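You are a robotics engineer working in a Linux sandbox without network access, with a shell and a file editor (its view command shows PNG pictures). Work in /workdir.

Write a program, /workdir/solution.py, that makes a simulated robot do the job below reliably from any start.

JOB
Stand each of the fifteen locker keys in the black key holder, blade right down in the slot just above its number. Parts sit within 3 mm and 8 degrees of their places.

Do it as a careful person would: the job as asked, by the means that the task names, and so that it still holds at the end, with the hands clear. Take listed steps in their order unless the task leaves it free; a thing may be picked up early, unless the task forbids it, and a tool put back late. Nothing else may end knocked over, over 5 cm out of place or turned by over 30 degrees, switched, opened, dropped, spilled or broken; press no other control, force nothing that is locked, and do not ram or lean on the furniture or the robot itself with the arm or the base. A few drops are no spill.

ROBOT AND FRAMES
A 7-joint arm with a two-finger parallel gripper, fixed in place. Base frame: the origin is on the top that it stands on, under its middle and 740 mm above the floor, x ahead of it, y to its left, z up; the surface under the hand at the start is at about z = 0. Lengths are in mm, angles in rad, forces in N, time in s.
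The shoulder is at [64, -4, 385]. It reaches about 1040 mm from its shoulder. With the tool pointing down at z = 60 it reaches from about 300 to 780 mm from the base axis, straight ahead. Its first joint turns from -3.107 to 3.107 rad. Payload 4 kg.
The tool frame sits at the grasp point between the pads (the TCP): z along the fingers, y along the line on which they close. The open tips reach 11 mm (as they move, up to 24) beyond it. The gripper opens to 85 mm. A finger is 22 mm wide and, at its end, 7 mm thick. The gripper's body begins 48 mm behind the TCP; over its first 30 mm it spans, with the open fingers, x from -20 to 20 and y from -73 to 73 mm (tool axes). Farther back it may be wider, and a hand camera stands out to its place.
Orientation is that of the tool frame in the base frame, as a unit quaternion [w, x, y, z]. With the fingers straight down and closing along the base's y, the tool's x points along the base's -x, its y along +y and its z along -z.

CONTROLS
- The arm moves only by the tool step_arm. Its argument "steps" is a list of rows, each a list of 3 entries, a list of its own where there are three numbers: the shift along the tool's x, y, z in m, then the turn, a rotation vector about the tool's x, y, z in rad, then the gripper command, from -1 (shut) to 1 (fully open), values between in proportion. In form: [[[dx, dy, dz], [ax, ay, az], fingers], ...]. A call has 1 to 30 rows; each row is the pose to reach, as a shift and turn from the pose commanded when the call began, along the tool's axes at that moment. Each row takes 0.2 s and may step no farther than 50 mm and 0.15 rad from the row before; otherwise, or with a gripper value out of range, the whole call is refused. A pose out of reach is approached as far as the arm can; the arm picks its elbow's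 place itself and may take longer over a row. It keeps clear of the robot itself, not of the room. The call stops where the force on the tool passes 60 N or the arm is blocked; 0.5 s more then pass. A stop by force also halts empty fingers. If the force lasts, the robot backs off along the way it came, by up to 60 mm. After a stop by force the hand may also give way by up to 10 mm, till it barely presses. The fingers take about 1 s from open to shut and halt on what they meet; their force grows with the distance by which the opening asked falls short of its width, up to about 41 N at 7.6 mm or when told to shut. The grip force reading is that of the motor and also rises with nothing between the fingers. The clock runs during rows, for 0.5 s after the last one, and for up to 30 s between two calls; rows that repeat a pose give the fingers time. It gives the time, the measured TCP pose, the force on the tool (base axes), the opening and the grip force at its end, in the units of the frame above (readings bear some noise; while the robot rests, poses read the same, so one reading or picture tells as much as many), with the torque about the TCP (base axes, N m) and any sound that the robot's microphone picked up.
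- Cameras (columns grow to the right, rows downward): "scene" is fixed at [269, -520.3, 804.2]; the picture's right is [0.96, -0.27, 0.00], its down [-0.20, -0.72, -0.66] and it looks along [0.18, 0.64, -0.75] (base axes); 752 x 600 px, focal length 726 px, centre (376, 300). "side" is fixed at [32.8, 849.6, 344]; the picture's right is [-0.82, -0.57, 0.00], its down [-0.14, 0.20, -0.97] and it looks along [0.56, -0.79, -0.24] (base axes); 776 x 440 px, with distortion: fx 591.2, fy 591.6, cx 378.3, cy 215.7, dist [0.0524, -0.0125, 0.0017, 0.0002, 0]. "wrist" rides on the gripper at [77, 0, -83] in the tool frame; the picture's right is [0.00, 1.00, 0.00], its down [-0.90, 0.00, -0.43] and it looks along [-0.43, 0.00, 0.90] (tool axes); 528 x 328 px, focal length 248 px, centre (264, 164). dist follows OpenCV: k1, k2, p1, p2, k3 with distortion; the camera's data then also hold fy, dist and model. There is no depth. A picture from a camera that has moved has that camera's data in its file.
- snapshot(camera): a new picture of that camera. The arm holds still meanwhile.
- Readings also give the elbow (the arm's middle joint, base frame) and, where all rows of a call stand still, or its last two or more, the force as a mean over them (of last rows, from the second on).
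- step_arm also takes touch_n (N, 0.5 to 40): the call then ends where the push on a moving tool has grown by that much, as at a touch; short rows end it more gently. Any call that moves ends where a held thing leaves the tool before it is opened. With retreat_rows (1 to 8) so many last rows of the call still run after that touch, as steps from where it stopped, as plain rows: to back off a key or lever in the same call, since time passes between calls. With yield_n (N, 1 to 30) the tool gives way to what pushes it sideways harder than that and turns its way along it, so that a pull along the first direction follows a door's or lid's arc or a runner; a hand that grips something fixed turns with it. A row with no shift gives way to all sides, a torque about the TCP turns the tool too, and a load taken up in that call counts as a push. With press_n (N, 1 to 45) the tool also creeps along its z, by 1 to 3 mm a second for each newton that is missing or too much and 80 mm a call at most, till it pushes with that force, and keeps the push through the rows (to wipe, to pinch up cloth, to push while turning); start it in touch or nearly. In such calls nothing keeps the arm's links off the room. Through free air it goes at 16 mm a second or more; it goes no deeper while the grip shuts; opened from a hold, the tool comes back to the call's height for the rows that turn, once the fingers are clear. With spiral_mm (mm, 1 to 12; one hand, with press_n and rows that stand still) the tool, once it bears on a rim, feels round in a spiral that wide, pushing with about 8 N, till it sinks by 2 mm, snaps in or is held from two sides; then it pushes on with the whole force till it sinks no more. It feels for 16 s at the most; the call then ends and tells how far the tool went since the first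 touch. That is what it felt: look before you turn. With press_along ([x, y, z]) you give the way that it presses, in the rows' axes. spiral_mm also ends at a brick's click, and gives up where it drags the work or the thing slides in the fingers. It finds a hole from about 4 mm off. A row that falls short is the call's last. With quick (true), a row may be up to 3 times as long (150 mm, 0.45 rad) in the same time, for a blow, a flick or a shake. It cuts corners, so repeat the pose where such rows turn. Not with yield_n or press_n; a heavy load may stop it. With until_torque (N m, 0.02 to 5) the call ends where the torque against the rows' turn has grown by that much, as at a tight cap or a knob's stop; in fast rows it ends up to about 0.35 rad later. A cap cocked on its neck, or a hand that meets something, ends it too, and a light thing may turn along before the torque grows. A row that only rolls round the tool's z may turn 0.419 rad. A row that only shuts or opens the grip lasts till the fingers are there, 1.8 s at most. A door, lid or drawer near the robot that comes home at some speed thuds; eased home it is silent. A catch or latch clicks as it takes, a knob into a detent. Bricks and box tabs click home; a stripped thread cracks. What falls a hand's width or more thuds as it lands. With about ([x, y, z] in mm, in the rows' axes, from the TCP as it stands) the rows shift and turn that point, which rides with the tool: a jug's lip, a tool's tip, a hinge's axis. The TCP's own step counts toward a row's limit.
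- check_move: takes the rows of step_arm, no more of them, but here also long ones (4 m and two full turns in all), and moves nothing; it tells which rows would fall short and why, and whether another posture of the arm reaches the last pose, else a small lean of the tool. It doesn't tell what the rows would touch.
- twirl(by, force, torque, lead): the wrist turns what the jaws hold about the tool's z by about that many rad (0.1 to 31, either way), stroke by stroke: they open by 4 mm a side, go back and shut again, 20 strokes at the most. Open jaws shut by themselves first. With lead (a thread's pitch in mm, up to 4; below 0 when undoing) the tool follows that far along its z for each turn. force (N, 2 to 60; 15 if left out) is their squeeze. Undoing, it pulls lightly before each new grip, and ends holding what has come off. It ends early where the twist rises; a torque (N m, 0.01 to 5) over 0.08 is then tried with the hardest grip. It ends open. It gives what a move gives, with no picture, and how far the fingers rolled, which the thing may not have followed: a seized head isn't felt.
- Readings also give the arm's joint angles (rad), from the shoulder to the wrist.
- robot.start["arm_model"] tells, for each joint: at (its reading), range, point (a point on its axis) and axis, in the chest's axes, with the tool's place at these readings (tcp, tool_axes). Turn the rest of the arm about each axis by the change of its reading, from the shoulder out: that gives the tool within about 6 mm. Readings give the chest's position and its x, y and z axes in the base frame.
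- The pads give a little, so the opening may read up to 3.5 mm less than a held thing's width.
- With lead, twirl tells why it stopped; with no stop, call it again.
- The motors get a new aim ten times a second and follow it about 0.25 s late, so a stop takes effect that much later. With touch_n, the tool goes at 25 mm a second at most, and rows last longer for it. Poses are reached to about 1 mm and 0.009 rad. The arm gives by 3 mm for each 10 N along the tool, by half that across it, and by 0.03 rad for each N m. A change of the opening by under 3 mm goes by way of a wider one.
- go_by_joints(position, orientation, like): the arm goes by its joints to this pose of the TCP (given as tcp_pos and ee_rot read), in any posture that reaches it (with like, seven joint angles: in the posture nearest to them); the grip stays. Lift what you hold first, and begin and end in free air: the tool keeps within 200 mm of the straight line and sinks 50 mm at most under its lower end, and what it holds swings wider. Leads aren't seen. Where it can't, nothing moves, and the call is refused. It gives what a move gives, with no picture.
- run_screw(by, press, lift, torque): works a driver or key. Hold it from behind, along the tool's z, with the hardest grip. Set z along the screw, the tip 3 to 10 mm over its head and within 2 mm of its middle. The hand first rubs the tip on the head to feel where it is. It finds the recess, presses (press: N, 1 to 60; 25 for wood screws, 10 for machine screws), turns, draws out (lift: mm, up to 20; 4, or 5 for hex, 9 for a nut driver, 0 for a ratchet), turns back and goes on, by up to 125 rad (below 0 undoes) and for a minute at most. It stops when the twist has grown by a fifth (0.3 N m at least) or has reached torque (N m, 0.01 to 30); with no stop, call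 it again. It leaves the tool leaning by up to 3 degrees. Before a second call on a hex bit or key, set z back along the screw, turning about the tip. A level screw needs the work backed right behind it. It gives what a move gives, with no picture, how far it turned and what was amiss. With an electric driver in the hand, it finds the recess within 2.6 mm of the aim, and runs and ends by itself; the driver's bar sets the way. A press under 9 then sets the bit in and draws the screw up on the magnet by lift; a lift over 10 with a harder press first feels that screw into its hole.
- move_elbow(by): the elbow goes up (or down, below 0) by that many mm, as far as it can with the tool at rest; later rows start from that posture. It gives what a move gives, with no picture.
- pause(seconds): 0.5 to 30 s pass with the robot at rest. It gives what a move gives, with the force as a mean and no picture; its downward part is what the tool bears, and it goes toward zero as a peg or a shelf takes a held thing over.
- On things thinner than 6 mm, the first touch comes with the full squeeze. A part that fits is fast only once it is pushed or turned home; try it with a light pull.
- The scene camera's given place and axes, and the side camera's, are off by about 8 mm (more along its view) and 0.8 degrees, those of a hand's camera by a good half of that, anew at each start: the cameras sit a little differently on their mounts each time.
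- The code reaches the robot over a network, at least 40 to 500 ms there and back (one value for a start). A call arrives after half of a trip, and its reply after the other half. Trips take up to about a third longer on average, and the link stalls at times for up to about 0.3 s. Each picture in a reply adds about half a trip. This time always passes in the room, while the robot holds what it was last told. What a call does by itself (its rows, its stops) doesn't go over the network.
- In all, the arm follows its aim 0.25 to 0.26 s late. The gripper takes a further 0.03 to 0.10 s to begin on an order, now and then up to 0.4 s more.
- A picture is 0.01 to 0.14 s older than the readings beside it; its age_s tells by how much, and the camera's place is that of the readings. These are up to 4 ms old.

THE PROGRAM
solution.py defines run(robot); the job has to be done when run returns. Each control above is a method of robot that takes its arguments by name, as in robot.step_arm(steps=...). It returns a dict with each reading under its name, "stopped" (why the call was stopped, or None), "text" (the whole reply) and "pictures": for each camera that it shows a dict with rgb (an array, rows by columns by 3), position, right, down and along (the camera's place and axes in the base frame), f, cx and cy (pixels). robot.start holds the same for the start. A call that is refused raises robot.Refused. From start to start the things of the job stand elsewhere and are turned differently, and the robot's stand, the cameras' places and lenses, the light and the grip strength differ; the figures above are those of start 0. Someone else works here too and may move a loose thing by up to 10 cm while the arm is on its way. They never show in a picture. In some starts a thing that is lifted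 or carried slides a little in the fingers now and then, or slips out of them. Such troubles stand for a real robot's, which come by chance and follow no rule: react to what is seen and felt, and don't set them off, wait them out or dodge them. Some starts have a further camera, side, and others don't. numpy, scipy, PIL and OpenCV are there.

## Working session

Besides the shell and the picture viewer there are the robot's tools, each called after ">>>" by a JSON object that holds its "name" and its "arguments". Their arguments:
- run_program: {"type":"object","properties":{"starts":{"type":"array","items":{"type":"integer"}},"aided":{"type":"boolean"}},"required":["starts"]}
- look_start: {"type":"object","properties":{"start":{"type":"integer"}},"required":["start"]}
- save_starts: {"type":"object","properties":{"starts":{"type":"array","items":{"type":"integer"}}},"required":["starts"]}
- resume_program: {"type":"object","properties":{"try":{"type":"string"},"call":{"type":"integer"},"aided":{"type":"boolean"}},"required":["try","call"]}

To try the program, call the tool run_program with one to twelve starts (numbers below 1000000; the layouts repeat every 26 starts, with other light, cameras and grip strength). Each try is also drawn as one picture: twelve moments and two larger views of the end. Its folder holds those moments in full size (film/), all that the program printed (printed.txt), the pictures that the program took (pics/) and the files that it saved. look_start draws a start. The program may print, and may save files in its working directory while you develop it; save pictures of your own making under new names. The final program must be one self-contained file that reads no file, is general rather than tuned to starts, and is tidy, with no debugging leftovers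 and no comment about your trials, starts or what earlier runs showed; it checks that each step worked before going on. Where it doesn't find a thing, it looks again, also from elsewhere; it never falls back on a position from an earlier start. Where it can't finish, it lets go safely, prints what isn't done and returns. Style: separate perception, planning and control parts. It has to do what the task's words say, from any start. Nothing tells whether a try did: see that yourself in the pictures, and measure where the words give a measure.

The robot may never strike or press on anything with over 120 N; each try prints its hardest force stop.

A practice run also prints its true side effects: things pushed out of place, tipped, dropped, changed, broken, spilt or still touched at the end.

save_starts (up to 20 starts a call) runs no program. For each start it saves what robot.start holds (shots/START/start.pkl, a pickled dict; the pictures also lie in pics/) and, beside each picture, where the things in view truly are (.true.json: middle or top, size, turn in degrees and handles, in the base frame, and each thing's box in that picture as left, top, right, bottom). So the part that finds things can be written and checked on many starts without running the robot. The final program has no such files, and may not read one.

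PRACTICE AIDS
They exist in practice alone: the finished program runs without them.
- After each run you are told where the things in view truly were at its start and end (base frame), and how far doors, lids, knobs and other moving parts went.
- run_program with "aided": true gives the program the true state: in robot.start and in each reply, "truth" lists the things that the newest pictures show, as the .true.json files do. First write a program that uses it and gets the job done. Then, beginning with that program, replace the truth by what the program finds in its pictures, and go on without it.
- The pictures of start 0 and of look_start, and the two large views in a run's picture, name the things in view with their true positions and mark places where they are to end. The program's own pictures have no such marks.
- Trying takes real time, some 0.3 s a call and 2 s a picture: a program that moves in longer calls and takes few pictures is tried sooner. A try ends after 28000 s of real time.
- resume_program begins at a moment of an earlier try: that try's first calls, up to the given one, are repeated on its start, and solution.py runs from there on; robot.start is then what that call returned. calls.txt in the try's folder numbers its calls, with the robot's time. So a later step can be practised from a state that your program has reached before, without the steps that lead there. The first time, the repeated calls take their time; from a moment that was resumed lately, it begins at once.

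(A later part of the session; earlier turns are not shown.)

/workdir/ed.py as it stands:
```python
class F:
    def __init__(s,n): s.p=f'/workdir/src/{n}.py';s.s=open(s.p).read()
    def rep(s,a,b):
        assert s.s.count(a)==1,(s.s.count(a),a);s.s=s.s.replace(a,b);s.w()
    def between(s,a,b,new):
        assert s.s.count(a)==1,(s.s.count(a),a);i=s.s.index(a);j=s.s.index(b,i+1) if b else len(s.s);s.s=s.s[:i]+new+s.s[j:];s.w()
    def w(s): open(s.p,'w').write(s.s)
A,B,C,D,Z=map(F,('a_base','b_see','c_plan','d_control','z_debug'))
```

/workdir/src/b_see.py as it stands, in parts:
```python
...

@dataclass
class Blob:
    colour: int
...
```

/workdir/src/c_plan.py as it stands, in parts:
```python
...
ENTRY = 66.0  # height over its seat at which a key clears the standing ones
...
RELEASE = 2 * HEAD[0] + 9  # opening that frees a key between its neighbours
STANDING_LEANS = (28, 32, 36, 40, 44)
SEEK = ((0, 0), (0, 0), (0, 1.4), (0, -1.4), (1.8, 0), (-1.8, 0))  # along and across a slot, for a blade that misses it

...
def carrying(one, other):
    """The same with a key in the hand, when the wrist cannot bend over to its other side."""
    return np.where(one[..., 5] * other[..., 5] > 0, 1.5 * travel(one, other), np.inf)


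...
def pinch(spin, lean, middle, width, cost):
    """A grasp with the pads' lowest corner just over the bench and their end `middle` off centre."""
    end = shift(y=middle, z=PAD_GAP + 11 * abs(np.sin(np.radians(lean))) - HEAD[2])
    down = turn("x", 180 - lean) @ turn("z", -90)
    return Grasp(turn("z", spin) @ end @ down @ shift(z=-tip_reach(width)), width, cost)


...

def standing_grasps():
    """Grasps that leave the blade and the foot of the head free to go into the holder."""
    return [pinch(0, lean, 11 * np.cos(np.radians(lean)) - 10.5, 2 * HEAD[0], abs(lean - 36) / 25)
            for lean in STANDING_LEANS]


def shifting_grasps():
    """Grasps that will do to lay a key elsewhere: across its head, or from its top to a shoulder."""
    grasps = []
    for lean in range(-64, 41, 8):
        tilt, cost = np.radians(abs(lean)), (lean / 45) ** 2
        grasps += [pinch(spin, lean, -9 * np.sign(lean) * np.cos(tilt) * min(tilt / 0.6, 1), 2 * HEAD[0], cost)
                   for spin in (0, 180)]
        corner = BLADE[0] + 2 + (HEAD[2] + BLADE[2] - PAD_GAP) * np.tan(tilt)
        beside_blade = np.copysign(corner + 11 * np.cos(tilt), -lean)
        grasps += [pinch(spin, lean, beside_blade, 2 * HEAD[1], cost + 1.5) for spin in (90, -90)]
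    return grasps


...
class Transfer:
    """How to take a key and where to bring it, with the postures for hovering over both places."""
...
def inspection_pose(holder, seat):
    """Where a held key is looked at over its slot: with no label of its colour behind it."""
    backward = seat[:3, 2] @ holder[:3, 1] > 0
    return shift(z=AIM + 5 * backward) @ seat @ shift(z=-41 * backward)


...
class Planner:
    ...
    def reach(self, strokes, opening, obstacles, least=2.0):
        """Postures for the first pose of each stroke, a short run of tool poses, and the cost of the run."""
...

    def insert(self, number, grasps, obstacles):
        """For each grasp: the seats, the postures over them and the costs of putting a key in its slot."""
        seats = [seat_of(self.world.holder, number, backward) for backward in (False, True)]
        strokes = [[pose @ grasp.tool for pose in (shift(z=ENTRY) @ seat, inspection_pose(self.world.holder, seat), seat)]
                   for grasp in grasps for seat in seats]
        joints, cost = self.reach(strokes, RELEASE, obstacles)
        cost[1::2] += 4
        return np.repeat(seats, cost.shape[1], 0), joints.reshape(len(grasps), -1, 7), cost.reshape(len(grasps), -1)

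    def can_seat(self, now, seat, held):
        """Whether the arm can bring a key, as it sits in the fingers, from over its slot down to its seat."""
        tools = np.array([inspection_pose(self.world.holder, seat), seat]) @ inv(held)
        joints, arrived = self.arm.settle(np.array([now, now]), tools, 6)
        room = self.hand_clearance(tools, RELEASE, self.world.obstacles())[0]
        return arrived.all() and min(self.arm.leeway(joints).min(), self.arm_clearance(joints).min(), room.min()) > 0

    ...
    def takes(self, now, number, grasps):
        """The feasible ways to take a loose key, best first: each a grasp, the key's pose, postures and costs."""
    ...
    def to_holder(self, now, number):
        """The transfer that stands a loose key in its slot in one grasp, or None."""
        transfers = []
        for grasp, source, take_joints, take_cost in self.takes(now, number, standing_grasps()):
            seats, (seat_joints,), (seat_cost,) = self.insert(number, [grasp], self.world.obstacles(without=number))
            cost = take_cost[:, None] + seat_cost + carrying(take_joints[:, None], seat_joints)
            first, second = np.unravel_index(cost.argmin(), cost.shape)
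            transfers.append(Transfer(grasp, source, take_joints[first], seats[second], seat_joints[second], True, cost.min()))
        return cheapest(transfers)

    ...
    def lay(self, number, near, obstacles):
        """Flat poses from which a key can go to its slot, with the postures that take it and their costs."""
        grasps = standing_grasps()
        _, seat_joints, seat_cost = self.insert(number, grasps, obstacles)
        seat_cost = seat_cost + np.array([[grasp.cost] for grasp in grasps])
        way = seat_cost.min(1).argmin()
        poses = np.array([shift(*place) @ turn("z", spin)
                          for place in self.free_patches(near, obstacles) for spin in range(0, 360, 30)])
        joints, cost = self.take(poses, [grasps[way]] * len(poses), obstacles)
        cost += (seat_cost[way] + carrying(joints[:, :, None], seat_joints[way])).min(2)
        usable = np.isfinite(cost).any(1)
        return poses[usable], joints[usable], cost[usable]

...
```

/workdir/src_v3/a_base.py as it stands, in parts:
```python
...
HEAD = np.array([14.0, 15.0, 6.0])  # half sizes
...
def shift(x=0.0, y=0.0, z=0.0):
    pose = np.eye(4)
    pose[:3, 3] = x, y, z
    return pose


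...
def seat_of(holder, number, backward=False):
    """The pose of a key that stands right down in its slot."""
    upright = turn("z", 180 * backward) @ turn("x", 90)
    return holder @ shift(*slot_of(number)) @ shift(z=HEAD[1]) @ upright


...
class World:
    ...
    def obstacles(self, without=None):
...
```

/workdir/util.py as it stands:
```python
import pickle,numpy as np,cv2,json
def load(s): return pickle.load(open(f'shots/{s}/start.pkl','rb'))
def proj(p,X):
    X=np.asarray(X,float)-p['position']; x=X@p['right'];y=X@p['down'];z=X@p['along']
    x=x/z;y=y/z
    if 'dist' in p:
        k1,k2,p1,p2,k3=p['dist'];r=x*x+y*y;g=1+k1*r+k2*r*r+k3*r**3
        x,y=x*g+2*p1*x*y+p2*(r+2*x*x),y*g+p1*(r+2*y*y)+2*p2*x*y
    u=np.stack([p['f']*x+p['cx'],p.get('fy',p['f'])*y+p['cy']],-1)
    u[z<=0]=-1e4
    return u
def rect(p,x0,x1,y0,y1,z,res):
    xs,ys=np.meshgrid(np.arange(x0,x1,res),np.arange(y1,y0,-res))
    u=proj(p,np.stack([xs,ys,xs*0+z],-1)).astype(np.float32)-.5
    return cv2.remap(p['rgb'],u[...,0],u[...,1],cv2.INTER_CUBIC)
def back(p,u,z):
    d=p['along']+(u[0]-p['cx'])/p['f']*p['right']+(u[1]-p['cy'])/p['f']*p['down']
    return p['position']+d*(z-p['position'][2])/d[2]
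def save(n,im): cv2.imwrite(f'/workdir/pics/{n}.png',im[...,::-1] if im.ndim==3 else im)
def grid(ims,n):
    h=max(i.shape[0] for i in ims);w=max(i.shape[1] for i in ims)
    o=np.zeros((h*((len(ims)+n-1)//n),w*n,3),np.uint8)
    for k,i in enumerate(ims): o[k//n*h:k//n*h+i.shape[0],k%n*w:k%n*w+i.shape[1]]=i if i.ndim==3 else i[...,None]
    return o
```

>>> {"name": "run_program", "arguments": {"starts": [42,43,44,45,46,47,48,49,50,51,52,53]}}

```text
start 42: the program ran to its end; ended at 976 s after 565 calls; force stops 0; side effects: none; picture: runs/018_start42/film.png
truly, at the start (base frame, mm): locker one key middle [326.0, 73.0, 6.0], turned -144.0 degrees; locker two key middle [626.0, 433.0, 6.0], turned -93.0 degrees; locker three key middle [665.0, 309.0, 6.0], turned -116.0 degrees; locker four key middle [493.0, 273.0, 6.0], turned 117.0 degrees; locker five key middle [408.0, -35.0, 6.0], turned -135.0 degrees; locker six key middle [475.0, -75.0, 6.0], turned -128.0 degrees; locker seven key middle [804.0, 104.0, 6.0], turned -146.0 degrees; locker eight key middle [494.0, -219.0, 6.0], turned -162.0 degrees; locker nine key middle [746.0, 51.0, 6.0], turned -119.0 degrees; locker ten key middle [438.0, -124.0, 6.0], turned -102.0 degrees; locker eleven key middle [414.0, 208.0, 6.0], turned -49.0 degrees; locker twelve key middle [817.0, 203.0, 6.0], turned -149.0 degrees; locker thirteen key middle [288.0, -100.0, 6.0], turned -159.0 degrees; locker fourteen key middle [467.0, 174.0, 6.0], turned 151.0 degrees; locker fifteen key middle [735.0, 256.0, 6.0], turned -99.0 degrees
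truly, at the end (base frame, mm): locker one key middle [689.0, 122.0, 35.0], turned -135.0 degrees; locker two key middle [653.0, 85.0, 35.0], turned -135.0 degrees; locker three key middle [616.0, 49.0, 35.0], turned -135.0 degrees; locker four key middle [579.0, 12.0, 35.0], turned -135.0 degrees; locker five key middle [543.0, -25.0, 35.0], turned -135.0 degrees; locker six key middle [650.0, 162.0, 35.0], turned -135.0 degrees; locker seven key middle [614.0, 125.0, 35.0], turned -135.0 degrees; locker eight key middle [576.0, 88.0, 35.0], turned -135.0 degrees; locker nine key middle [539.0, 52.0, 35.0], turned -135.0 degrees; locker ten key middle [503.0, 15.0, 35.0], turned -135.0 degrees; locker eleven key middle [611.0, 202.0, 35.0], turned -135.0 degrees; locker twelve key middle [574.0, 165.0, 35.0], turned 45.0 degrees; locker thirteen key middle [537.0, 128.0, 35.0], turned -136.0 degrees; locker fourteen key middle [500.0, 91.0, 35.0], turned -135.0 degrees; locker fifteen key middle [463.0, 55.0, 35.0], turned -135.0 degrees; brass bush middle [181.0, -110.0, 14.0], turned -135.0 degrees
Key 2: the key slipped out of the fingers
Key 12: the fingers did not close on the key
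All keys stand in their slots.
real 1126.5930094718933 cpu 54.214017727

start 43: the program ran to its end; ended at 784 s after 488 calls; force stops 0; side effects: none; picture: runs/018_start43/film.png
truly, at the start (base frame, mm): locker one key middle [373.0, 108.0, 6.0], turned -149.0 degrees; locker two key middle [560.0, 398.0, 6.0], turned -147.0 degrees; locker three key middle [644.0, 369.0, 6.0], turned -126.0 degrees; locker four key middle [468.0, 297.0, 6.0], turned 116.0 degrees; locker five key middle [417.0, 39.0, 6.0], turned -133.0 degrees; locker six key middle [458.0, -41.0, 6.0], turned -150.0 degrees; locker seven key middle [831.0, 119.0, 6.0], turned -96.0 degrees; locker eight key middle [490.0, -119.0, 6.0], turned -124.0 degrees; locker nine key middle [786.0, 189.0, 6.0], turned -143.0 degrees; locker ten key middle [403.0, -94.0, 6.0], turned -130.0 degrees; locker eleven key middle [405.0, 221.0, 6.0], turned -63.0 degrees; locker twelve key middle [811.0, 363.0, 6.0], turned -114.0 degrees; locker thirteen key middle [288.0, 6.0, 6.0], turned -109.0 degrees; locker fourteen key middle [474.0, 190.0, 6.0], turned 141.0 degrees; locker fifteen key middle [829.0, 240.0, 6.0], turned -165.0 degrees; cable guard middle [315.0, -231.0, 20.0], turned -135.0 degrees
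truly, at the end (base frame, mm): locker one key middle [725.0, 158.0, 35.0], turned -135.0 degrees; locker two key middle [689.0, 121.0, 35.0], turned -135.0 degrees; locker three key middle [651.0, 84.0, 35.0], turned -135.0 degrees; locker four key middle [615.0, 47.0, 35.0], turned -135.0 degrees; locker five key middle [578.0, 10.0, 35.0], turned -135.0 degrees; locker six key middle [686.0, 197.0, 35.0], turned -136.0 degrees; locker seven key middle [649.0, 161.0, 35.0], turned -135.0 degrees; locker eight key middle [612.0, 124.0, 35.0], turned -135.0 degrees; locker nine key middle [575.0, 87.0, 35.0], turned -135.0 degrees; locker ten key middle [538.0, 50.0, 35.0], turned -135.0 degrees; locker eleven key middle [646.0, 237.0, 35.0], turned -135.0 degrees; locker twelve key middle [609.0, 200.0, 35.0], turned -135.0 degrees; locker thirteen key middle [572.0, 164.0, 35.0], turned -135.0 degrees; locker fourteen key middle [535.0, 127.0, 35.0], turned -135.0 degrees; locker fifteen key middle [499.0, 90.0, 35.0], turned -134.0 degrees; brass bush middle [216.0, -75.0, 14.0], turned -135.0 degrees
All keys stand in their slots.
real 939.4114203453064 cpu 39.354046968

start 44: the program ran to its end; ended at 820 s after 502 calls; force stops 0; side effects: none; picture: runs/018_start44/film.png
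truly, at the start (base frame, mm): locker one key middle [124.0, -275.0, 6.0], turned 135.0 degrees; locker two key middle [447.0, -654.0, 6.0], turned 147.0 degrees; locker three key middle [386.0, -531.0, 6.0], turned 120.0 degrees; locker four key middle [331.0, -474.0, 6.0], turned 21.0 degrees; locker five key middle [-23.0, -367.0, 6.0], turned 121.0 degrees; locker six key middle [-84.0, -432.0, 6.0], turned 113.0 degrees; locker seven key middle [284.0, -790.0, 6.0], turned 140.0 degrees; locker eight key middle [-155.0, -358.0, 6.0], turned 138.0 degrees; locker nine key middle [224.0, -740.0, 6.0], turned 139.0 degrees; locker ten key middle [64.0, -321.0, 6.0], turned 171.0 degrees; locker eleven key middle [169.0, -336.0, 6.0], turned -155.0 degrees; locker twelve key middle [387.0, -699.0, 6.0], turned 135.0 degrees; locker thirteen key middle [49.0, -237.0, 6.0], turned 149.0 degrees; locker fourteen key middle [264.0, -408.0, 6.0], turned 46.0 degrees; locker fifteen key middle [277.0, -691.0, 6.0], turned 129.0 degrees
truly, at the end (base frame, mm): locker one key middle [158.0, -654.0, 35.0], turned 135.0 degrees; locker two key middle [121.0, -618.0, 35.0], turned 135.0 degrees; locker three key middle [84.0, -581.0, 35.0], turned 135.0 degrees; locker four key middle [47.0, -544.0, 35.0], turned 135.0 degrees; locker five key middle [11.0, -506.0, 35.0], turned 135.0 degrees; locker six key middle [197.0, -615.0, 35.0], turned 135.0 degrees; locker seven key middle [160.0, -578.0, 35.0], turned 135.0 degrees; locker eight key middle [123.0, -541.0, 35.0], turned 135.0 degrees; locker nine key middle [87.0, -504.0, 35.0], turned 135.0 degrees; locker ten key middle [50.0, -467.0, 35.0], turned 135.0 degrees; locker eleven key middle [237.0, -575.0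, 35.0], turned 135.0 degrees; locker twelve key middle [201.0, -538.0, 35.0], turned 135.0 degrees; locker thirteen key middle [164.0, -502.0, 35.0], turned 135.0 degrees; locker fourteen key middle [127.0, -465.0, 35.0], turned 135.0 degrees; locker fifteen key middle [90.0, -428.0, 35.0], turned 135.0 degrees
Key 9: the fingers did not close on the key
All keys stand in their slots.
real 967.112738609314 cpu 40.751717647

start 45: the program ran to its end; ended at 826 s after 478 calls; force stops 0; side effects: none; picture: runs/018_start45/film.png
truly, at the start (base frame, mm): locker one key middle [280.0, -142.0, 6.0], turned -136.0 degrees; locker two key middle [748.0, -138.0, 6.0], turned -166.0 degrees; locker three key middle [668.0, -95.0, 6.0], turned 148.0 degrees; locker four key middle [493.0, -85.0, 6.0], turned 90.0 degrees; locker five key middle [265.0, -271.0, 6.0], turned -177.0 degrees; locker six key middle [373.0, -465.0, 6.0], turned 149.0 degrees; locker seven key middle [732.0, -485.0, 6.0], turned -176.0 degrees; locker eight key middle [204.0, -454.0, 6.0], turned -161.0 degrees; locker nine key middle [642.0, -499.0, 6.0], turned -167.0 degrees; locker ten key middle [219.0, -261.0, 6.0], turned 178.0 degrees; locker eleven key middle [384.0, -104.0, 6.0], turned -106.0 degrees; locker twelve key middle [748.0, -332.0, 6.0], turned -148.0 degrees; locker thirteen key middle [152.0, -217.0, 6.0], turned 165.0 degrees; locker fourteen key middle [545.0, -139.0, 6.0], turned 76.0 degrees; locker fifteen key middle [664.0, -231.0, 6.0], turned -171.0 degrees
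truly, at the end (base frame, mm): locker one key middle [574.0, -351.0, 35.0], turned -180.0 degrees; locker two key middle [522.0, -351.0, 35.0], turned 179.0 degrees; locker three key middle [470.0, -351.0, 35.0], turned 180.0 degrees; locker four key middle [417.0, -351.0, 35.0], turned 180.0 degrees; locker five key middle [366.0, -351.0, 35.0], turned -180.0 degrees; locker six key middle [574.0, -295.0, 35.0], turned 179.0 degrees; locker seven key middle [522.0, -295.0, 35.0], turned 180.0 degrees; locker eight key middle [470.0, -295.0, 35.0], turned 180.0 degrees; locker nine key middle [418.0, -295.0, 35.0], turned 179.0 degrees; locker ten key middle [366.0, -295.0, 35.0], turned 180.0 degrees; locker eleven key middle [574.0, -239.0, 35.0], turned 179.0 degrees; locker twelve key middle [522.0, -239.0, 35.0], turned 179.0 degrees; locker thirteen key middle [470.0, -239.0, 35.0], turned 180.0 degrees; locker fourteen key middle [418.0, -239.0, 35.0], turned 180.0 degrees; locker fifteen key middle [366.0, -239.0, 35.0], turned 179.0 degrees
All keys stand in their slots.
real 1022.0313510894775 cpu 32.276899225

start 46: the program ran to its end; ended at 916 s after 492 calls; force stops 0; side effects: none; picture: runs/018_start46/film.png
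truly, at the start (base frame, mm): locker one key middle [100.0, 322.0, 6.0], turned -99.0 degrees; locker two key middle [65.0, 726.0, 6.0], turned -102.0 degrees; locker three key middle [55.0, 603.0, 6.0], turned -116.0 degrees; locker four key middle [136.0, 643.0, 6.0], turned 166.0 degrees; locker five key middle [265.0, 323.0, 6.0], turned -117.0 degrees; locker six key middle [384.0, 337.0, 6.0], turned -117.0 degrees; locker seven key middle [444.0, 802.0, 6.0], turned -59.0 degrees; locker eight key middle [489.0, 258.0, 6.0], turned -102.0 degrees; locker nine key middle [352.0, 791.0, 6.0], turned -85.0 degrees; locker ten key middle [342.0, 260.0, 6.0], turned -110.0 degrees; locker eleven key middle [194.0, 330.0, 6.0], turned 3.0 degrees; locker twelve key middle [214.0, 802.0, 6.0], turned -87.0 degrees; locker thirteen key middle [86.0, 266.0, 6.0], turned -81.0 degrees; locker fourteen key middle [140.0, 565.0, 6.0], turned -141.0 degrees; locker fifteen key middle [380.0, 717.0, 6.0], turned -58.0 degrees; cable guard middle [336.0, 60.0, 20.0], turned -90.0 degrees
truly, at the end (base frame, mm): locker one key middle [350.0, 624.0, 35.0], turned -90.0 degrees; locker two key middle [351.0, 572.0, 35.0], turned -90.0 degrees; locker three key middle [351.0, 521.0, 35.0], turned -90.0 degrees; locker four key middle [351.0, 468.0, 35.0], turned -90.0 degrees; locker five key middle [351.0, 417.0, 35.0], turned -91.0 degrees; locker six key middle [295.0, 625.0, 35.0], turned -90.0 degrees; locker seven key middle [295.0, 573.0, 35.0], turned -90.0 degrees; locker eight key middle [295.0, 520.0, 35.0], turned -90.0 degrees; locker nine key middle [295.0, 468.0, 35.0], turned -90.0 degrees; locker ten key middle [295.0, 417.0, 35.0], turned -90.0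 degrees; locker eleven key middle [239.0, 625.0, 35.0], turned -90.0 degrees; locker twelve key middle [239.0, 573.0, 35.0], turned -90.0 degrees; locker thirteen key middle [238.0, 520.0, 35.0], turned -90.0 degrees; locker fourteen key middle [239.0, 469.0, 35.0], turned -90.0 degrees; locker fifteen key middle [238.0, 417.0, 35.0], turned -90.0 degrees; brass bush middle [156.0, 100.0, 14.0], turned -90.0 degrees
All keys stand in their slots.
real 1035.1131393909454 cpu 34.502418587

start 47: the program ran to its end; ended at 879 s after 482 calls; force stops 0; side effects: none; picture: runs/018_start47/film.png
truly, at the start (base frame, mm): locker one key middle [285.0, -14.0, 6.0], turned -128.0 degrees; locker two key middle [565.0, 337.0, 6.0], turned -133.0 degrees; locker three key middle [600.0, 260.0, 6.0], turned -124.0 degrees; locker four key middle [477.0, 224.0, 6.0], turned 140.0 degrees; locker five key middle [350.0, -63.0, 6.0], turned -147.0 degrees; locker six key middle [423.0, -124.0, 6.0], turned -138.0 degrees; locker seven key middle [740.0, 87.0, 6.0], turned -134.0 degrees; locker eight key middle [501.0, -164.0, 6.0], turned -166.0 degrees; locker nine key middle [719.0, 26.0, 6.0], turned -122.0 degrees; locker ten key middle [374.0, -154.0, 6.0], turned -140.0 degrees; locker eleven key middle [378.0, 107.0, 6.0], turned -53.0 degrees; locker twelve key middle [696.0, 311.0, 6.0], turned -138.0 degrees; locker thirteen key middle [298.0, -172.0, 6.0], turned -122.0 degrees; locker fourteen key middle [427.0, 171.0, 6.0], turned 139.0 degrees; locker fifteen key middle [683.0, 167.0, 6.0], turned -161.0 degrees
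truly, at the end (base frame, mm): locker one key middle [655.0, 87.0, 35.0], turned -135.0 degrees; locker two key middle [618.0, 50.0, 35.0], turned -135.0 degrees; locker three key middle [581.0, 13.0, 35.0], turned -135.0 degrees; locker four key middle [544.0, -24.0, 35.0], turned -135.0 degrees; locker five key middle [507.0, -61.0, 35.0], turned -135.0 degrees; locker six key middle [615.0, 127.0, 35.0], turned -135.0 degrees; locker seven key middle [578.0, 90.0, 35.0], turned -135.0 degrees; locker eight key middle [541.0, 54.0, 35.0], turned -135.0 degrees; locker nine key middle [504.0, 17.0, 35.0], turned -135.0 degrees; locker ten key middle [468.0, -20.0, 35.0], turned -135.0 degrees; locker eleven key middle [575.0, 166.0, 35.0], turned -135.0 degrees; locker twelve key middle [538.0, 129.0, 35.0], turned -135.0 degrees; locker thirteen key middle [502.0, 93.0, 35.0], turned -135.0 degrees; locker fourteen key middle [465.0, 56.0, 35.0], turned -136.0 degrees; locker fifteen key middle [428.0, 20.0, 35.0], turned -135.0 degrees; brass bush middle [146.0, -146.0, 14.0], turned -135.0 degrees
Key 7: the fingers did not close on the key
All keys stand in their slots.
real 993.2955191135406 cpu 40.667014466

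start 48: the program ran to its end; ended at 813 s after 462 calls; force stops 0; side effects: none; picture: runs/018_start48/film.png
truly, at the start (base frame, mm): locker one key middle [372.0, 107.0, 6.0], turned -129.0 degrees; locker two key middle [584.0, 473.0, 6.0], turned -114.0 degrees; locker three key middle [504.0, 392.0, 6.0], turned -100.0 degrees; locker four key middle [621.0, 377.0, 6.0], turned 102.0 degrees; locker five key middle [397.0, 25.0, 6.0], turned -147.0 degrees; locker six key middle [511.0, -35.0, 6.0], turned -122.0 degrees; locker seven key middle [831.0, 200.0, 6.0], turned -101.0 degrees; locker eight key middle [453.0, -102.0, 6.0], turned -168.0 degrees; locker nine key middle [784.0, 111.0, 6.0], turned -105.0 degrees; locker ten key middle [370.0, -70.0, 6.0], turned -150.0 degrees; locker eleven key middle [368.0, 209.0, 6.0], turned -57.0 degrees; locker twelve key middle [753.0, 416.0, 6.0], turned -114.0 degrees; locker thirteen key middle [252.0, 152.0, 6.0], turned -142.0 degrees; locker fourteen key middle [480.0, 278.0, 6.0], turned 133.0 degrees; locker fifteen key middle [763.0, 316.0, 6.0], turned -121.0 degrees
truly, at the end (base frame, mm): locker one key middle [690.0, 193.0, 35.0], turned -135.0 degrees; locker two key middle [653.0, 156.0, 35.0], turned -135.0 degrees; locker three key middle [616.0, 119.0, 35.0], turned -135.0 degrees; locker four key middle [580.0, 83.0, 35.0], turned -135.0 degrees; locker five key middle [543.0, 46.0, 35.0], turned -135.0 degrees; locker six key middle [651.0, 233.0, 35.0], turned -135.0 degrees; locker seven key middle [614.0, 196.0, 35.0], turned -135.0 degrees; locker eight key middle [577.0, 159.0, 35.0], turned -136.0 degrees; locker nine key middle [540.0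, 122.0, 35.0], turned -135.0 degrees; locker ten key middle [503.0, 86.0, 35.0], turned -135.0 degrees; locker eleven key middle [611.0, 272.0, 35.0], turned -135.0 degrees; locker twelve key middle [574.0, 235.0, 35.0], turned -135.0 degrees; locker thirteen key middle [537.0, 199.0, 35.0], turned -135.0 degrees; locker fourteen key middle [500.0, 162.0, 35.0], turned -135.0 degrees; locker fifteen key middle [464.0, 125.0, 35.0], turned -135.0 degrees; brass bush middle [181.0, -40.0, 14.0], turned -135.0 degrees
All keys stand in their slots.
real 993.0884668827057 cpu 29.61053072

start 49: the program ran to its end; ended at 1126 s after 591 calls; force stops 0; side effects: none; picture: runs/018_start49/film.png
truly, at the start (base frame, mm): locker one key middle [313.0, 196.0, 6.0], turned -91.0 degrees; locker two key middle [610.0, 462.0, 6.0], turned -132.0 degrees; locker three key middle [623.0, 373.0, 6.0], turned -147.0 degrees; locker four key middle [469.0, 350.0, 6.0], turned 148.0 degrees; locker five key middle [364.0, 84.0, 6.0], turned -111.0 degrees; locker six key middle [513.0, -84.0, 6.0], turned -136.0 degrees; locker seven key middle [860.0, 233.0, 6.0], turned -150.0 degrees; locker eight key middle [457.0, -112.0, 6.0], turned -164.0 degrees; locker nine key middle [757.0, 255.0, 6.0], turned -94.0 degrees; locker ten key middle [472.0, -10.0, 6.0], turned -156.0 degrees; locker eleven key middle [404.0, 183.0, 6.0], turned -47.0 degrees; locker twelve key middle [789.0, 408.0, 6.0], turned -121.0 degrees; locker thirteen key middle [302.0, -30.0, 6.0], turned -125.0 degrees; locker fourteen key middle [525.0, 311.0, 6.0], turned 145.0 degrees; locker fifteen key middle [710.0, 360.0, 6.0], turned -126.0 degrees; cable guard middle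 [280.0, -195.0, 20.0], turned -135.0 degrees
truly, at the end (base frame, mm): locker one key middle [689.0, 193.0, 35.0], turned -135.0 degrees; locker two key middle [653.0, 156.0, 35.0], turned -135.0 degrees; locker three key middle [616.0, 120.0, 35.0], turned -135.0 degrees; locker four key middle [579.0, 83.0, 35.0], turned -135.0 degrees; locker five key middle [543.0, 46.0, 35.0], turned -135.0 degrees; locker six key middle [650.0, 233.0, 35.0], turned -135.0 degrees; locker seven key middle [613.0, 196.0, 35.0], turned 45.0 degrees; locker eight key middle [577.0, 159.0, 35.0], turned -135.0 degrees; locker nine key middle [540.0, 122.0, 35.0], turned -135.0 degrees; locker ten key middle [503.0, 85.0, 35.0], turned -135.0 degrees; locker eleven key middle [610.0, 272.0, 35.0], turned -135.0 degrees; locker twelve key middle [573.0, 236.0, 35.0], turned -135.0 degrees; locker thirteen key middle [537.0, 199.0, 35.0], turned -135.0 degrees; locker fourteen key middle [500.0, 162.0, 35.0], turned -135.0 degrees; locker fifteen key middle [464.0, 125.0, 35.0], turned -135.0 degrees; brass bush middle [181.0, -40.0, 14.0], turned -135.0 degrees
Key 5: the key slipped out of the fingers
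Key 9: the key slipped out of the fingers
All keys stand in their slots.
real 1355.8836431503296 cpu 66.129684795

start 50: the program ran to its end; ended at 867 s after 464 calls; force stops 0; side effects: none; picture: runs/018_start50/film.png
truly, at the start (base frame, mm): locker one key middle [331.0, 55.0, 6.0], turned -97.0 degrees; locker two key middle [606.0, 439.0, 6.0], turned -159.0 degrees; locker three key middle [629.0, 294.0, 6.0], turned -114.0 degrees; locker four key middle [512.0, 306.0, 6.0], turned 129.0 degrees; locker five key middle [389.0, -2.0, 6.0], turned -124.0 degrees; locker six key middle [562.0, -114.0, 6.0], turned -137.0 degrees; locker seven key middle [841.0, 217.0, 6.0], turned -95.0 degrees; locker eight key middle [520.0, -141.0, 6.0], turned -128.0 degrees; locker nine key middle [748.0, 172.0, 6.0], turned -147.0 degrees; locker ten key middle [469.0, -73.0, 6.0], turned -121.0 degrees; locker eleven key middle [398.0, 217.0, 6.0], turned -39.0 degrees; locker twelve key middle [688.0, 363.0, 6.0], turned -136.0 degrees; locker thirteen key middle [282.0, -13.0, 6.0], turned -96.0 degrees; locker fourteen key middle [488.0, 226.0, 6.0], turned 121.0 degrees; locker fifteen key middle [698.0, 247.0, 6.0], turned -147.0 degrees
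truly, at the end (base frame, mm): locker one key middle [690.0, 122.0, 35.0], turned -136.0 degrees; locker two key middle [653.0, 85.0, 35.0], turned -135.0 degrees; locker three key middle [616.0, 48.0, 35.0], turned -135.0 degrees; locker four key middle [579.0, 11.0, 35.0], turned -136.0 degrees; locker five key middle [543.0, -25.0, 35.0], turned -135.0 degrees; locker six key middle [650.0, 161.0, 35.0], turned -136.0 degrees; locker seven key middle [614.0, 125.0, 35.0], turned -136.0 degrees; locker eight key middle [577.0, 88.0, 35.0], turned -136.0 degrees; locker nine key middle [540.0, 51.0, 35.0], turned -136.0 degrees; locker ten key middle [503.0, 14.0, 35.0], turned -135.0 degrees; locker eleven key middle [611.0, 201.0, 35.0], turned -135.0 degrees; locker twelve key middle [574.0, 165.0, 35.0], turned -135.0 degrees; locker thirteen key middle [537.0, 128.0, 35.0], turned -135.0 degrees; locker fourteen key middle [500.0, 92.0, 35.0], turned -136.0 degrees; locker fifteen key middle [463.0, 55.0, 35.0], turned -136.0 degrees; brass bush middle [181.0, -110.0, 14.0], turned -135.0 degrees
All keys stand in their slots.
real 982.3748505115509 cpu 34.236715872

start 51: the program ran to its end; ended at 933 s after 490 calls; force stops 0; side effects: none; picture: runs/018_start51/film.png
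truly, at the start (base frame, mm): locker one key middle [299.0, 76.0, 6.0], turned -114.0 degrees; locker two key middle [702.0, 361.0, 6.0], turned -145.0 degrees; locker three key middle [638.0, 287.0, 6.0], turned -122.0 degrees; locker four key middle [422.0, 235.0, 6.0], turned 106.0 degrees; locker five key middle [363.0, 22.0, 6.0], turned -148.0 degrees; locker six key middle [456.0, -50.0, 6.0], turned -131.0 degrees; locker seven key middle [858.0, 267.0, 6.0], turned -99.0 degrees; locker eight key middle [490.0, -121.0, 6.0], turned -143.0 degrees; locker nine key middle [779.0, 176.0, 6.0], turned -148.0 degrees; locker ten key middle [374.0, -73.0, 6.0], turned -105.0 degrees; locker eleven key middle [384.0, 161.0, 6.0], turned -48.0 degrees; locker twelve key middle [784.0, 317.0, 6.0], turned -118.0 degrees; locker thirteen key middle [343.0, -154.0, 6.0], turned -110.0 degrees; locker fourteen key middle [484.0, 209.0, 6.0], turned 148.0 degrees; locker fifteen key middle [724.0, 255.0, 6.0], turned -135.0 degrees
truly, at the end (base frame, mm): locker one key middle [690.0, 123.0, 35.0], turned -135.0 degrees; locker two key middle [653.0, 86.0, 35.0], turned -135.0 degrees; locker three key middle [616.0, 49.0, 35.0], turned -135.0 degrees; locker four key middle [580.0, 12.0, 35.0], turned -135.0 degrees; locker five key middle [543.0, -25.0, 35.0], turned -135.0 degrees; locker six key middle [650.0, 162.0, 35.0], turned -135.0 degrees; locker seven key middle [614.0, 125.0, 35.0], turned -135.0 degrees; locker eight key middle [577.0, 88.0, 35.0], turned -135.0 degrees; locker nine key middle [540.0, 52.0, 35.0], turned -135.0 degrees; locker ten key middle [503.0, 15.0, 35.0], turned -135.0 degrees; locker eleven key middle [611.0, 202.0,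 35.0], turned -135.0 degrees; locker twelve key middle [574.0, 165.0, 35.0], turned -135.0 degrees; locker thirteen key middle [537.0, 128.0, 35.0], turned -135.0 degrees; locker fourteen key middle [500.0, 91.0, 35.0], turned -135.0 degrees; locker fifteen key middle [463.0, 55.0, 35.0], turned -135.0 degrees
All keys stand in their slots.
real 1046.7982306480408 cpu 34.929287841

start 52: the program ran to its end; ended at 895 s after 528 calls; force stops 0; side effects: none; picture: runs/018_start52/film.png
truly, at the start (base frame, mm): locker one key middle [335.0, 61.0, 6.0], turned -141.0 degrees; locker two key middle [554.0, 361.0, 6.0], turned -133.0 degrees; locker three key middle [663.0, 316.0, 6.0], turned -125.0 degrees; locker four key middle [502.0, 268.0, 6.0], turned 157.0 degrees; locker five key middle [408.0, -60.0, 6.0], turned -136.0 degrees; locker six key middle [464.0, -107.0, 6.0], turned -153.0 degrees; locker seven key middle [848.0, 214.0, 6.0], turned -159.0 degrees; locker eight key middle [452.0, -186.0, 6.0], turned -159.0 degrees; locker nine key middle [793.0, 79.0, 6.0], turned -108.0 degrees; locker ten key middle [355.0, -85.0, 6.0], turned -135.0 degrees; locker eleven key middle [379.0, 131.0, 6.0], turned -73.0 degrees; locker twelve key middle [810.0, 298.0, 6.0], turned -101.0 degrees; locker thirteen key middle [281.0, -50.0, 6.0], turned -141.0 degrees; locker fourteen key middle [425.0, 208.0, 6.0], turned 149.0 degrees; locker fifteen key middle [744.0, 221.0, 6.0], turned -133.0 degrees; cable guard middle [280.0, -266.0, 20.0], turned -135.0 degrees
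truly, at the end (base frame, mm): locker one key middle [690.0, 123.0, 35.0], turned -135.0 degrees; locker two key middle [653.0, 85.0, 35.0], turned -135.0 degrees; locker three key middle [616.0, 49.0, 35.0], turned -135.0 degrees; locker four key middle [580.0, 12.0, 35.0], turned -135.0 degrees; locker five key middle [542.0, -25.0, 35.0], turned -135.0 degrees; locker six key middle [650.0, 162.0, 35.0], turned -135.0 degrees; locker seven key middle [613.0, 125.0, 35.0], turned -135.0 degrees; locker eight key middle [576.0, 89.0, 35.0], turned -135.0 degrees; locker nine key middle [540.0, 52.0, 35.0], turned -135.0 degrees; locker ten key middle [503.0, 15.0, 35.0], turned -135.0 degrees; locker eleven key middle [611.0, 202.0, 35.0], turned -135.0 degrees; locker twelve key middle [574.0, 165.0, 35.0], turned -135.0 degrees; locker thirteen key middle [537.0, 128.0, 35.0], turned -135.0 degrees; locker fourteen key middle [500.0, 91.0, 35.0], turned -135.0 degrees; locker fifteen key middle [464.0, 54.0, 35.0], turned -135.0 degrees; brass bush middle [181.0, -110.0, 14.0], turned -135.0 degrees
Key 2: the key slipped out of the fingers
All keys stand in their slots.
real 1050.0301237106323 cpu 41.757220079

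start 53: the program ran to its end; ended at 850 s after 501 calls; force stops 0; side effects: none; picture: runs/018_start53/film.png
truly, at the start (base frame, mm): locker one key middle [285.0, 77.0, 6.0], turned -151.0 degrees; locker two key middle [574.0, 380.0, 6.0], turned -89.0 degrees; locker three key middle [684.0, 341.0, 6.0], turned -130.0 degrees; locker four key middle [522.0, 249.0, 6.0], turned 149.0 degrees; locker five key middle [349.0, 3.0, 6.0], turned -129.0 degrees; locker six key middle [546.0, -174.0, 6.0], turned -153.0 degrees; locker seven key middle [875.0, 237.0, 6.0], turned -151.0 degrees; locker eight key middle [504.0, -78.0, 6.0], turned -139.0 degrees; locker nine key middle [739.0, 59.0, 6.0], turned -148.0 degrees; locker ten key middle [421.0, -134.0, 6.0], turned -158.0 degrees; locker eleven key middle [371.0, 108.0, 6.0], turned -39.0 degrees; locker twelve key middle [807.0, 173.0, 6.0], turned -167.0 degrees; locker thirteen key middle [358.0, -165.0, 6.0], turned -127.0 degrees; locker fourteen key middle [443.0, 177.0, 6.0], turned 139.0 degrees; locker fifteen key middle [713.0, 258.0, 6.0], turned -169.0 degrees; cable guard middle [280.0, -266.0, 20.0], turned -135.0 degrees
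truly, at the end (base frame, mm): locker one key middle [689.0, 122.0, 35.0], turned -135.0 degrees; locker two key middle [653.0, 86.0, 35.0], turned -135.0 degrees; locker three key middle [616.0, 49.0, 35.0], turned -135.0 degrees; locker four key middle [580.0, 12.0, 35.0], turned -135.0 degrees; locker five key middle [543.0, -25.0, 35.0], turned -135.0 degrees; locker six key middle [650.0, 162.0, 35.0], turned -135.0 degrees; locker seven key middle [613.0, 125.0, 35.0], turned -135.0 degrees; locker eight key middle [576.0, 88.0, 35.0], turned -136.0 degrees; locker nine key middle [540.0, 52.0, 35.0], turned -135.0 degrees; locker ten key middle [503.0, 15.0, 35.0], turned -135.0 degrees; locker eleven key middle [611.0, 202.0, 35.0], turned -135.0 degrees; locker twelve key middle [574.0, 165.0, 35.0], turned -135.0 degrees; locker thirteen key middle [537.0, 128.0, 35.0], turned -135.0 degrees; locker fourteen key middle [500.0, 91.0, 35.0], turned -135.0 degrees; locker fifteen key middle [464.0, 54.0, 35.0], turned -135.0 degrees
All keys stand in their slots.
real 1054.6002731323242 cpu 37.115923026
```

```bash
cd /workdir && for s in 42 44 47; do n=$(grep -n 'did not close' runs/018_start$s/dbg.txt | cut -d: -f1); sed -n "$((n-10)),$((n+6))p" runs/018_start$s/dbg.txt | sed 's/ q\[.*\]//' | cut -c1-170; sed -n "$((n+6)),$((n+36))p" runs/018_start$s/dbg.txt | grep -m2 '^plan\|^read_stray' | cut -c1-250; echo; done
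```

```text
  [445] go_b t774.6 p[754.  205.4  95.6] f[ 0.6 -0.1 -0.5] w41.7 dq 0.06 c126 
  [446] go_b t777.1 p[833.  199.5  81.2] f[ 0.5 -0.1 -0.1] w41.7 dq 0.06 c131 
  [448] pic60 wrist
update_world ([12, 13], [])
refind_key (12, array([ 0.33, -0.1 ,  0.  ,  0.  ,  0.  , -0.21]), np.float64(0.97))
  [449] step t781.4 p[833.7 200.3  27.5] f[-1.3 -1.  -1.2] w41.7  c122 
  [450] step t782.3 p[832.8 199.5  28.2] f[1.1 0.2 0.6] w41.7  c123 
  [451] step t783.7 p[832.2 199.5  27. ] f[-0.5  0.6 -0.2] w0.2  c122 
  [452] step t785.1 p[832.2 199.5  27. ] f[ 0.   0.  -0.7] w41.4  c122 
  [453] step t786.6 p[831.3 199.3  81.2] f[0.7 0.5 0.1] w41.4  c130 
Key 12: the fingers did not close on the key
  [454] step t788.0 p[831.2 199.7 120.8] f[-0.2 -1.   0. ] w41.4  c127 
  [455] step t789.2 p[831.2 199.7 121. ] f[-0.7  0.4  0.2] w70.9  c127 
  [456] go_b t796.0 p[782.  210.8 179.7] f[-1.3 -0.6 -0.1] w70.9 dq 0.04 c115 
  [458] pic61 wrist
update_world ([12, 13], [])
  [459] go_b t800.0 p[825.1 111.6  88.2] f[ 1.1 -0.3 -0.2] w70.9 dq 0.02 c128 
read_stray (2, array([869.87, 114.3 ,   6.22]), [12], (12, 'mid', array([863.77, 124.59,   6.22]), 'inholder', array([-226.63,  188.92,  -26.  ]), 'up', array([0., 0., 1.])))
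plan KEY 12 bench w30.0 spin90 lean-24 cost7.5 at[-226.63  188.92  -26.  ]

  [186] go_b t312.5 p[ 194.6 -702.3  120.3] f[0.  0.4 0.2] w39.4 dq 0.03 c117 
  [187] go_b t315.5 p[ 217.7 -747.7   82.3] f[-0.5  0.3  0.3] w39.4 dq 0.01 c129 
  [189] pic29 wrist
update_world ([6, 7, 8, 9, 11, 12, 13, 14, 15], [(2, [473.0, 38.0, -25.0])])
refind_key (9, array([ 0.64, -1.01,  0.  ,  0.  ,  0.  , -0.05]), np.float64(0.99))
  [190] step t319.9 p[ 218.3 -745.9   26.7] f[-1.   0.2 -0.4] w39.4  c122 
  [191] step t320.7 p[ 217.9 -747.9   27.8] f[0.1 0.3 0.1] w39.4  c123 
  [192] step t322.1 p[ 218.  -747.9   28.3] f[-0.3  0.2 -0.3] w0.0  c123 
  [193] step t323.6 p[ 218.  -747.9   28.3] f[ 0.   0.2 -0.3] w40.1  c123 
  [194] step t325.0 p[ 216.3 -748.6   84.4] f[ 0.1 -0.3  0.6] w40.1  c129 
Key 9: the fingers did not close on the key
  [195] step t326.2 p[ 217.1 -747.2  121.1] f[0.3 0.7 0.7] w40.1  c126 
  [196] step t327.4 p[ 217.1 -747.3  121.2] f[ 0.9 -0.3 -0.7] w69.9  c126 
  [197] go_b t330.7 p[ 168.1 -735.   178.5] f[-0.1  0.6  0.1] w69.9 dq 0.01 c132 
  [199] pic30 wrist
update_world ([6, 7, 8, 9, 11, 12, 13, 14, 15], [(2, [473.0, 38.0, -25.0])])
  [200] go_b t335.2 p[ 115.3 -728.3  126.9] f[-0.2 -0.1 -0.3] w69.9 dq 0.01 c123 
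read_stray (4, array([ 123.56, -731.54,    6.76]), [9], (9, 'mid', array([ 131.42, -722.8 ,    6.16]), 'inholder', array([-135.6 ,  134.71,  -26.64]), 'up', array([-0., -0.,  1.])))
plan KEY 9 bench w28.0 spin180 lean16 cost6.6 at[-135.6   134.71  -26.  ]

  [150] go_b t279.2 p[699.2  74.6  95.9] f[-0.1  0.6  0. ] w40.0 dq 0.01 c125 
  [151] go_b t281.2 p[746.   79.9  81.9] f[-0.6 -0.5 -0.7] w39.4 dq 0.04 c125 
  [153] pic24 wrist
update_world ([6, 7, 8, 9, 10, 11, 12, 13, 14, 15], [])
refind_key (7, array([-0.52,  0.2 ,  0.  ,  0.  ,  0.  , -0.32]), np.float64(0.98))
  [154] step t286.2 p[745.6  79.5  26.4] f[ 0.1 -0.6  1. ] w39.4  c122 
  [155] step t287.1 p[747.5  81.2  26.8] f[ 0.2  0.3 -0.8] w39.4  c122 
  [156] step t288.6 p[747.5  81.4  26.7] f[ 0.3 -0.1 -0.4] w0.0  c122 
  [157] step t290.1 p[747.5  81.5  26.7] f[0.3 0.1 0.1] w40.1  c122 
  [158] step t291.7 p[748.4  82.   82.1] f[ 0.5 -0.3 -0.1] w40.1  c125 
Key 7: the fingers did not close on the key
  [159] step t293.0 p[746.5  81.6 119.4] f[-0.5  0.   0. ] w40.1  c123 
  [160] step t294.5 p[746.8  81.7 119.6] f[-0.2  0.1 -0.3] w70.2  c123 
  [161] go_b t296.2 p[710.3 119.2 175.1] f[1.1 0.5 0.3] w70.2 dq 0.02 c119 
  [163] pic25 wrist
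update_world ([6, 7, 8, 9, 10, 11, 12, 13, 14, 15], [])
  [164] go_b t300.6 p[779.2  47.4  95.9] f[ 0.2 -0.3 -0.3] w70.2 dq 0.01 c119 
read_stray (4, array([794.89,  49.43,   5.9 ]), [7], (7, 'mid', array([786.07,  58.08,   5.9 ]), 'inholder', array([-177.25,  181.79,  -26.  ]), 'up', array([0., 0., 1.])))
plan KEY 7 bench w28.0 spin-0 lean-8 cost6.2 at[-177.25  181.79  -26.  ]
```

```bash
cd /workdir && cp -r src src_v4 && python3 - <<'E'
from ed import *
C.between('''    def insert(self, number, grasps, obstacles):''','''    def can_seat(''','''    def insert(self, number, obstacles):
        """A key's seat, which the hand comes to from the front if it can, and the postures and costs for each grasp."""
        for backward in (False, True):
            seat = seat_of(self.world.holder, number, backward)
            poses = np.array([shift(z=ENTRY) @ seat, inspection_pose(self.world.holder, seat), seat])
            joints, cost = self.reach([poses @ grasp.tool for grasp in STANDING_GRASPS], RELEASE, obstacles)
            if np.isfinite(cost).any():
                break
        return seat, joints, cost

''')
C.rep('''        transfers = []
        for grasp, source, take_joints, take_cost in self.takes(now, number, standing_grasps()):
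            seats, (seat_joints,), (seat_cost,) = self.insert(number, [grasp], self.world.obstacles(without=number))
            cost = take_cost[:, None] + seat_cost + carrying(take_joints[:, None], seat_joints)
            first, second = np.unravel_index(cost.argmin(), cost.shape)
            transfers.append(Transfer(grasp, source, take_joints[first], seats[second], seat_joints[second], True, cost.min()))
''','''        seat, seat_joints, seat_cost = self.insert(number, self.world.obstacles(without=number))
        transfers = []
        for grasp, source, take_joints, take_cost in self.takes(now, number, STANDING_GRASPS):
            way = STANDING_GRASPS.index(grasp)
            cost = take_cost[:, None] + seat_cost[way] + carrying(take_joints[:, None], seat_joints[way])
            first, second = np.unravel_index(cost.argmin(), cost.shape)
            transfers.append(Transfer(grasp, source, take_joints[first], seat, seat_joints[way, second], True, cost.min()))
''')
C.rep('''        grasps = standing_grasps()
        _, seat_joints, seat_cost = self.insert(number, grasps, obstacles)
        seat_cost = seat_cost + np.array([[grasp.cost] for grasp in grasps])''','''        _, seat_joints, seat_cost = self.insert(number, obstacles)
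        seat_cost = seat_cost + np.array([[grasp.cost] for grasp in STANDING_GRASPS])''')
C.rep("[grasps[way]] * len(poses)","[STANDING_GRASPS[way]] * len(poses)")
C.between('''def standing_grasps():''','''def shifting_grasps''','''# Grasps that leave the blade and the foot of the head free to go into the holder.
STANDING_GRASPS = [pinch(0, lean, 11 * np.cos(np.radians(lean)) - 10.5, 2 * HEAD[0], abs(lean - 36) / 25)
                   for lean in (28, 32, 36, 40, 44)]


''')
C.rep("STANDING_LEANS = (28, 32, 36, 40, 44)\n","")
C.rep('''@dataclass
class Grasp:''','''@dataclass(eq=False)
class Grasp:''')
E
grep -n 'standing_grasps\|STANDING_LEANS' src/*.py *.py | grep -v '^solution'; grep -o '[0-9]*:[^ ]*B/[0-9]*' o1 o2 | wc -l;  grep -o '[0-9]*\*:' o1 o2 | wc -l; grep 'B/' o1 o2 | cut -c1-400; export OMP_NUM_THREADS=1; (python3 simplan.py 'range(13)' > o1 2>&1 & python3 simplan.py 'range(13,26)' > o2 2>&1; wait); cat o1 o2 | cut -c1-32 | paste - - -; grep -o '[0-9]*:FAIL[^ ]*\|NOROUTE' o1 o2;  grep -o '[0-9]*\*:' o1 o2 | wc -l; grep 'B/\|^12 ' o1 o2 | cut -c1-400
```

```text
9
141
o1:12 ok [] 10s travel 83 legs 129 5:s-0l28/7 1:s-0l40B/11 4:s-0l28/7 3:s-0l44B/11 2:s-0l44B/9 6:s-0l40B/12 9:s-0l28/9 8*:s180l16/11 8:s-0l44B/9 10:s-0l36/7 7*:s-0l8/10 7:s-0l44B/8 14:s-0l32/8 15:s-0l32/8 11*:s-0l-8/11 11:s-0l40B/8 12:s-0l44B/9 13*:s180l0/11 13:s-0l40B/9
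0 ok [] 10s travel 73 legs 125 1	1 ok [] 13s travel 79 legs 139 4	2 ok [] 11s travel 67 legs 124 2
3 ok [] 9s travel 70 legs 121 5:	4 ok [] 9s travel 68 legs 117 1:	5 ok [] 10s travel 64 legs 125 4
6 ok [] 10s travel 74 legs 143 5	7 ok [] 10s travel 77 legs 130 3	8 ok [] 12s travel 74 legs 130 5
9 ok [] 12s travel 73 legs 133 3	10 ok [] 11s travel 78 legs 136 	11 ok [] 12s travel 79 legs 133 
12 ok [] 10s travel 83 legs 129 	13 ok [] 11s travel 72 legs 128 	14 ok [] 11s travel 71 legs 124 
15 ok [] 11s travel 65 legs 123 	16 ok [] 12s travel 78 legs 140 	17 ok [] 11s travel 67 legs 122 
18 ok [] 9s travel 73 legs 127 5	19 ok [] 11s travel 73 legs 133 	20 ok [] 13s travel 72 legs 130 
21 ok [] 12s travel 76 legs 140 	22 ok [] 9s travel 68 legs 121 1	23 ok [] 10s travel 72 legs 119 
24 ok [] 11s travel 68 legs 121 	25 ok [] 12s travel 74 legs 138 	
141
o1:12 ok [] 10s travel 83 legs 129 5:s-0l28/7 1:s-0l40B/7 4:s-0l28/7 3:s-0l44B/7 2:s-0l44B/5 6:s-0l40B/8 9:s-0l28/9 8*:s180l16/7 8:s-0l44B/5 10:s-0l36/7 7*:s-0l8/6 7:s-0l44B/4 14:s-0l32/8 15:s-0l32/8 11*:s-0l-8/7 11:s-0l40B/4 12:s-0l44B/5 13*:s180l0/7 13:s-0l40B/5
```

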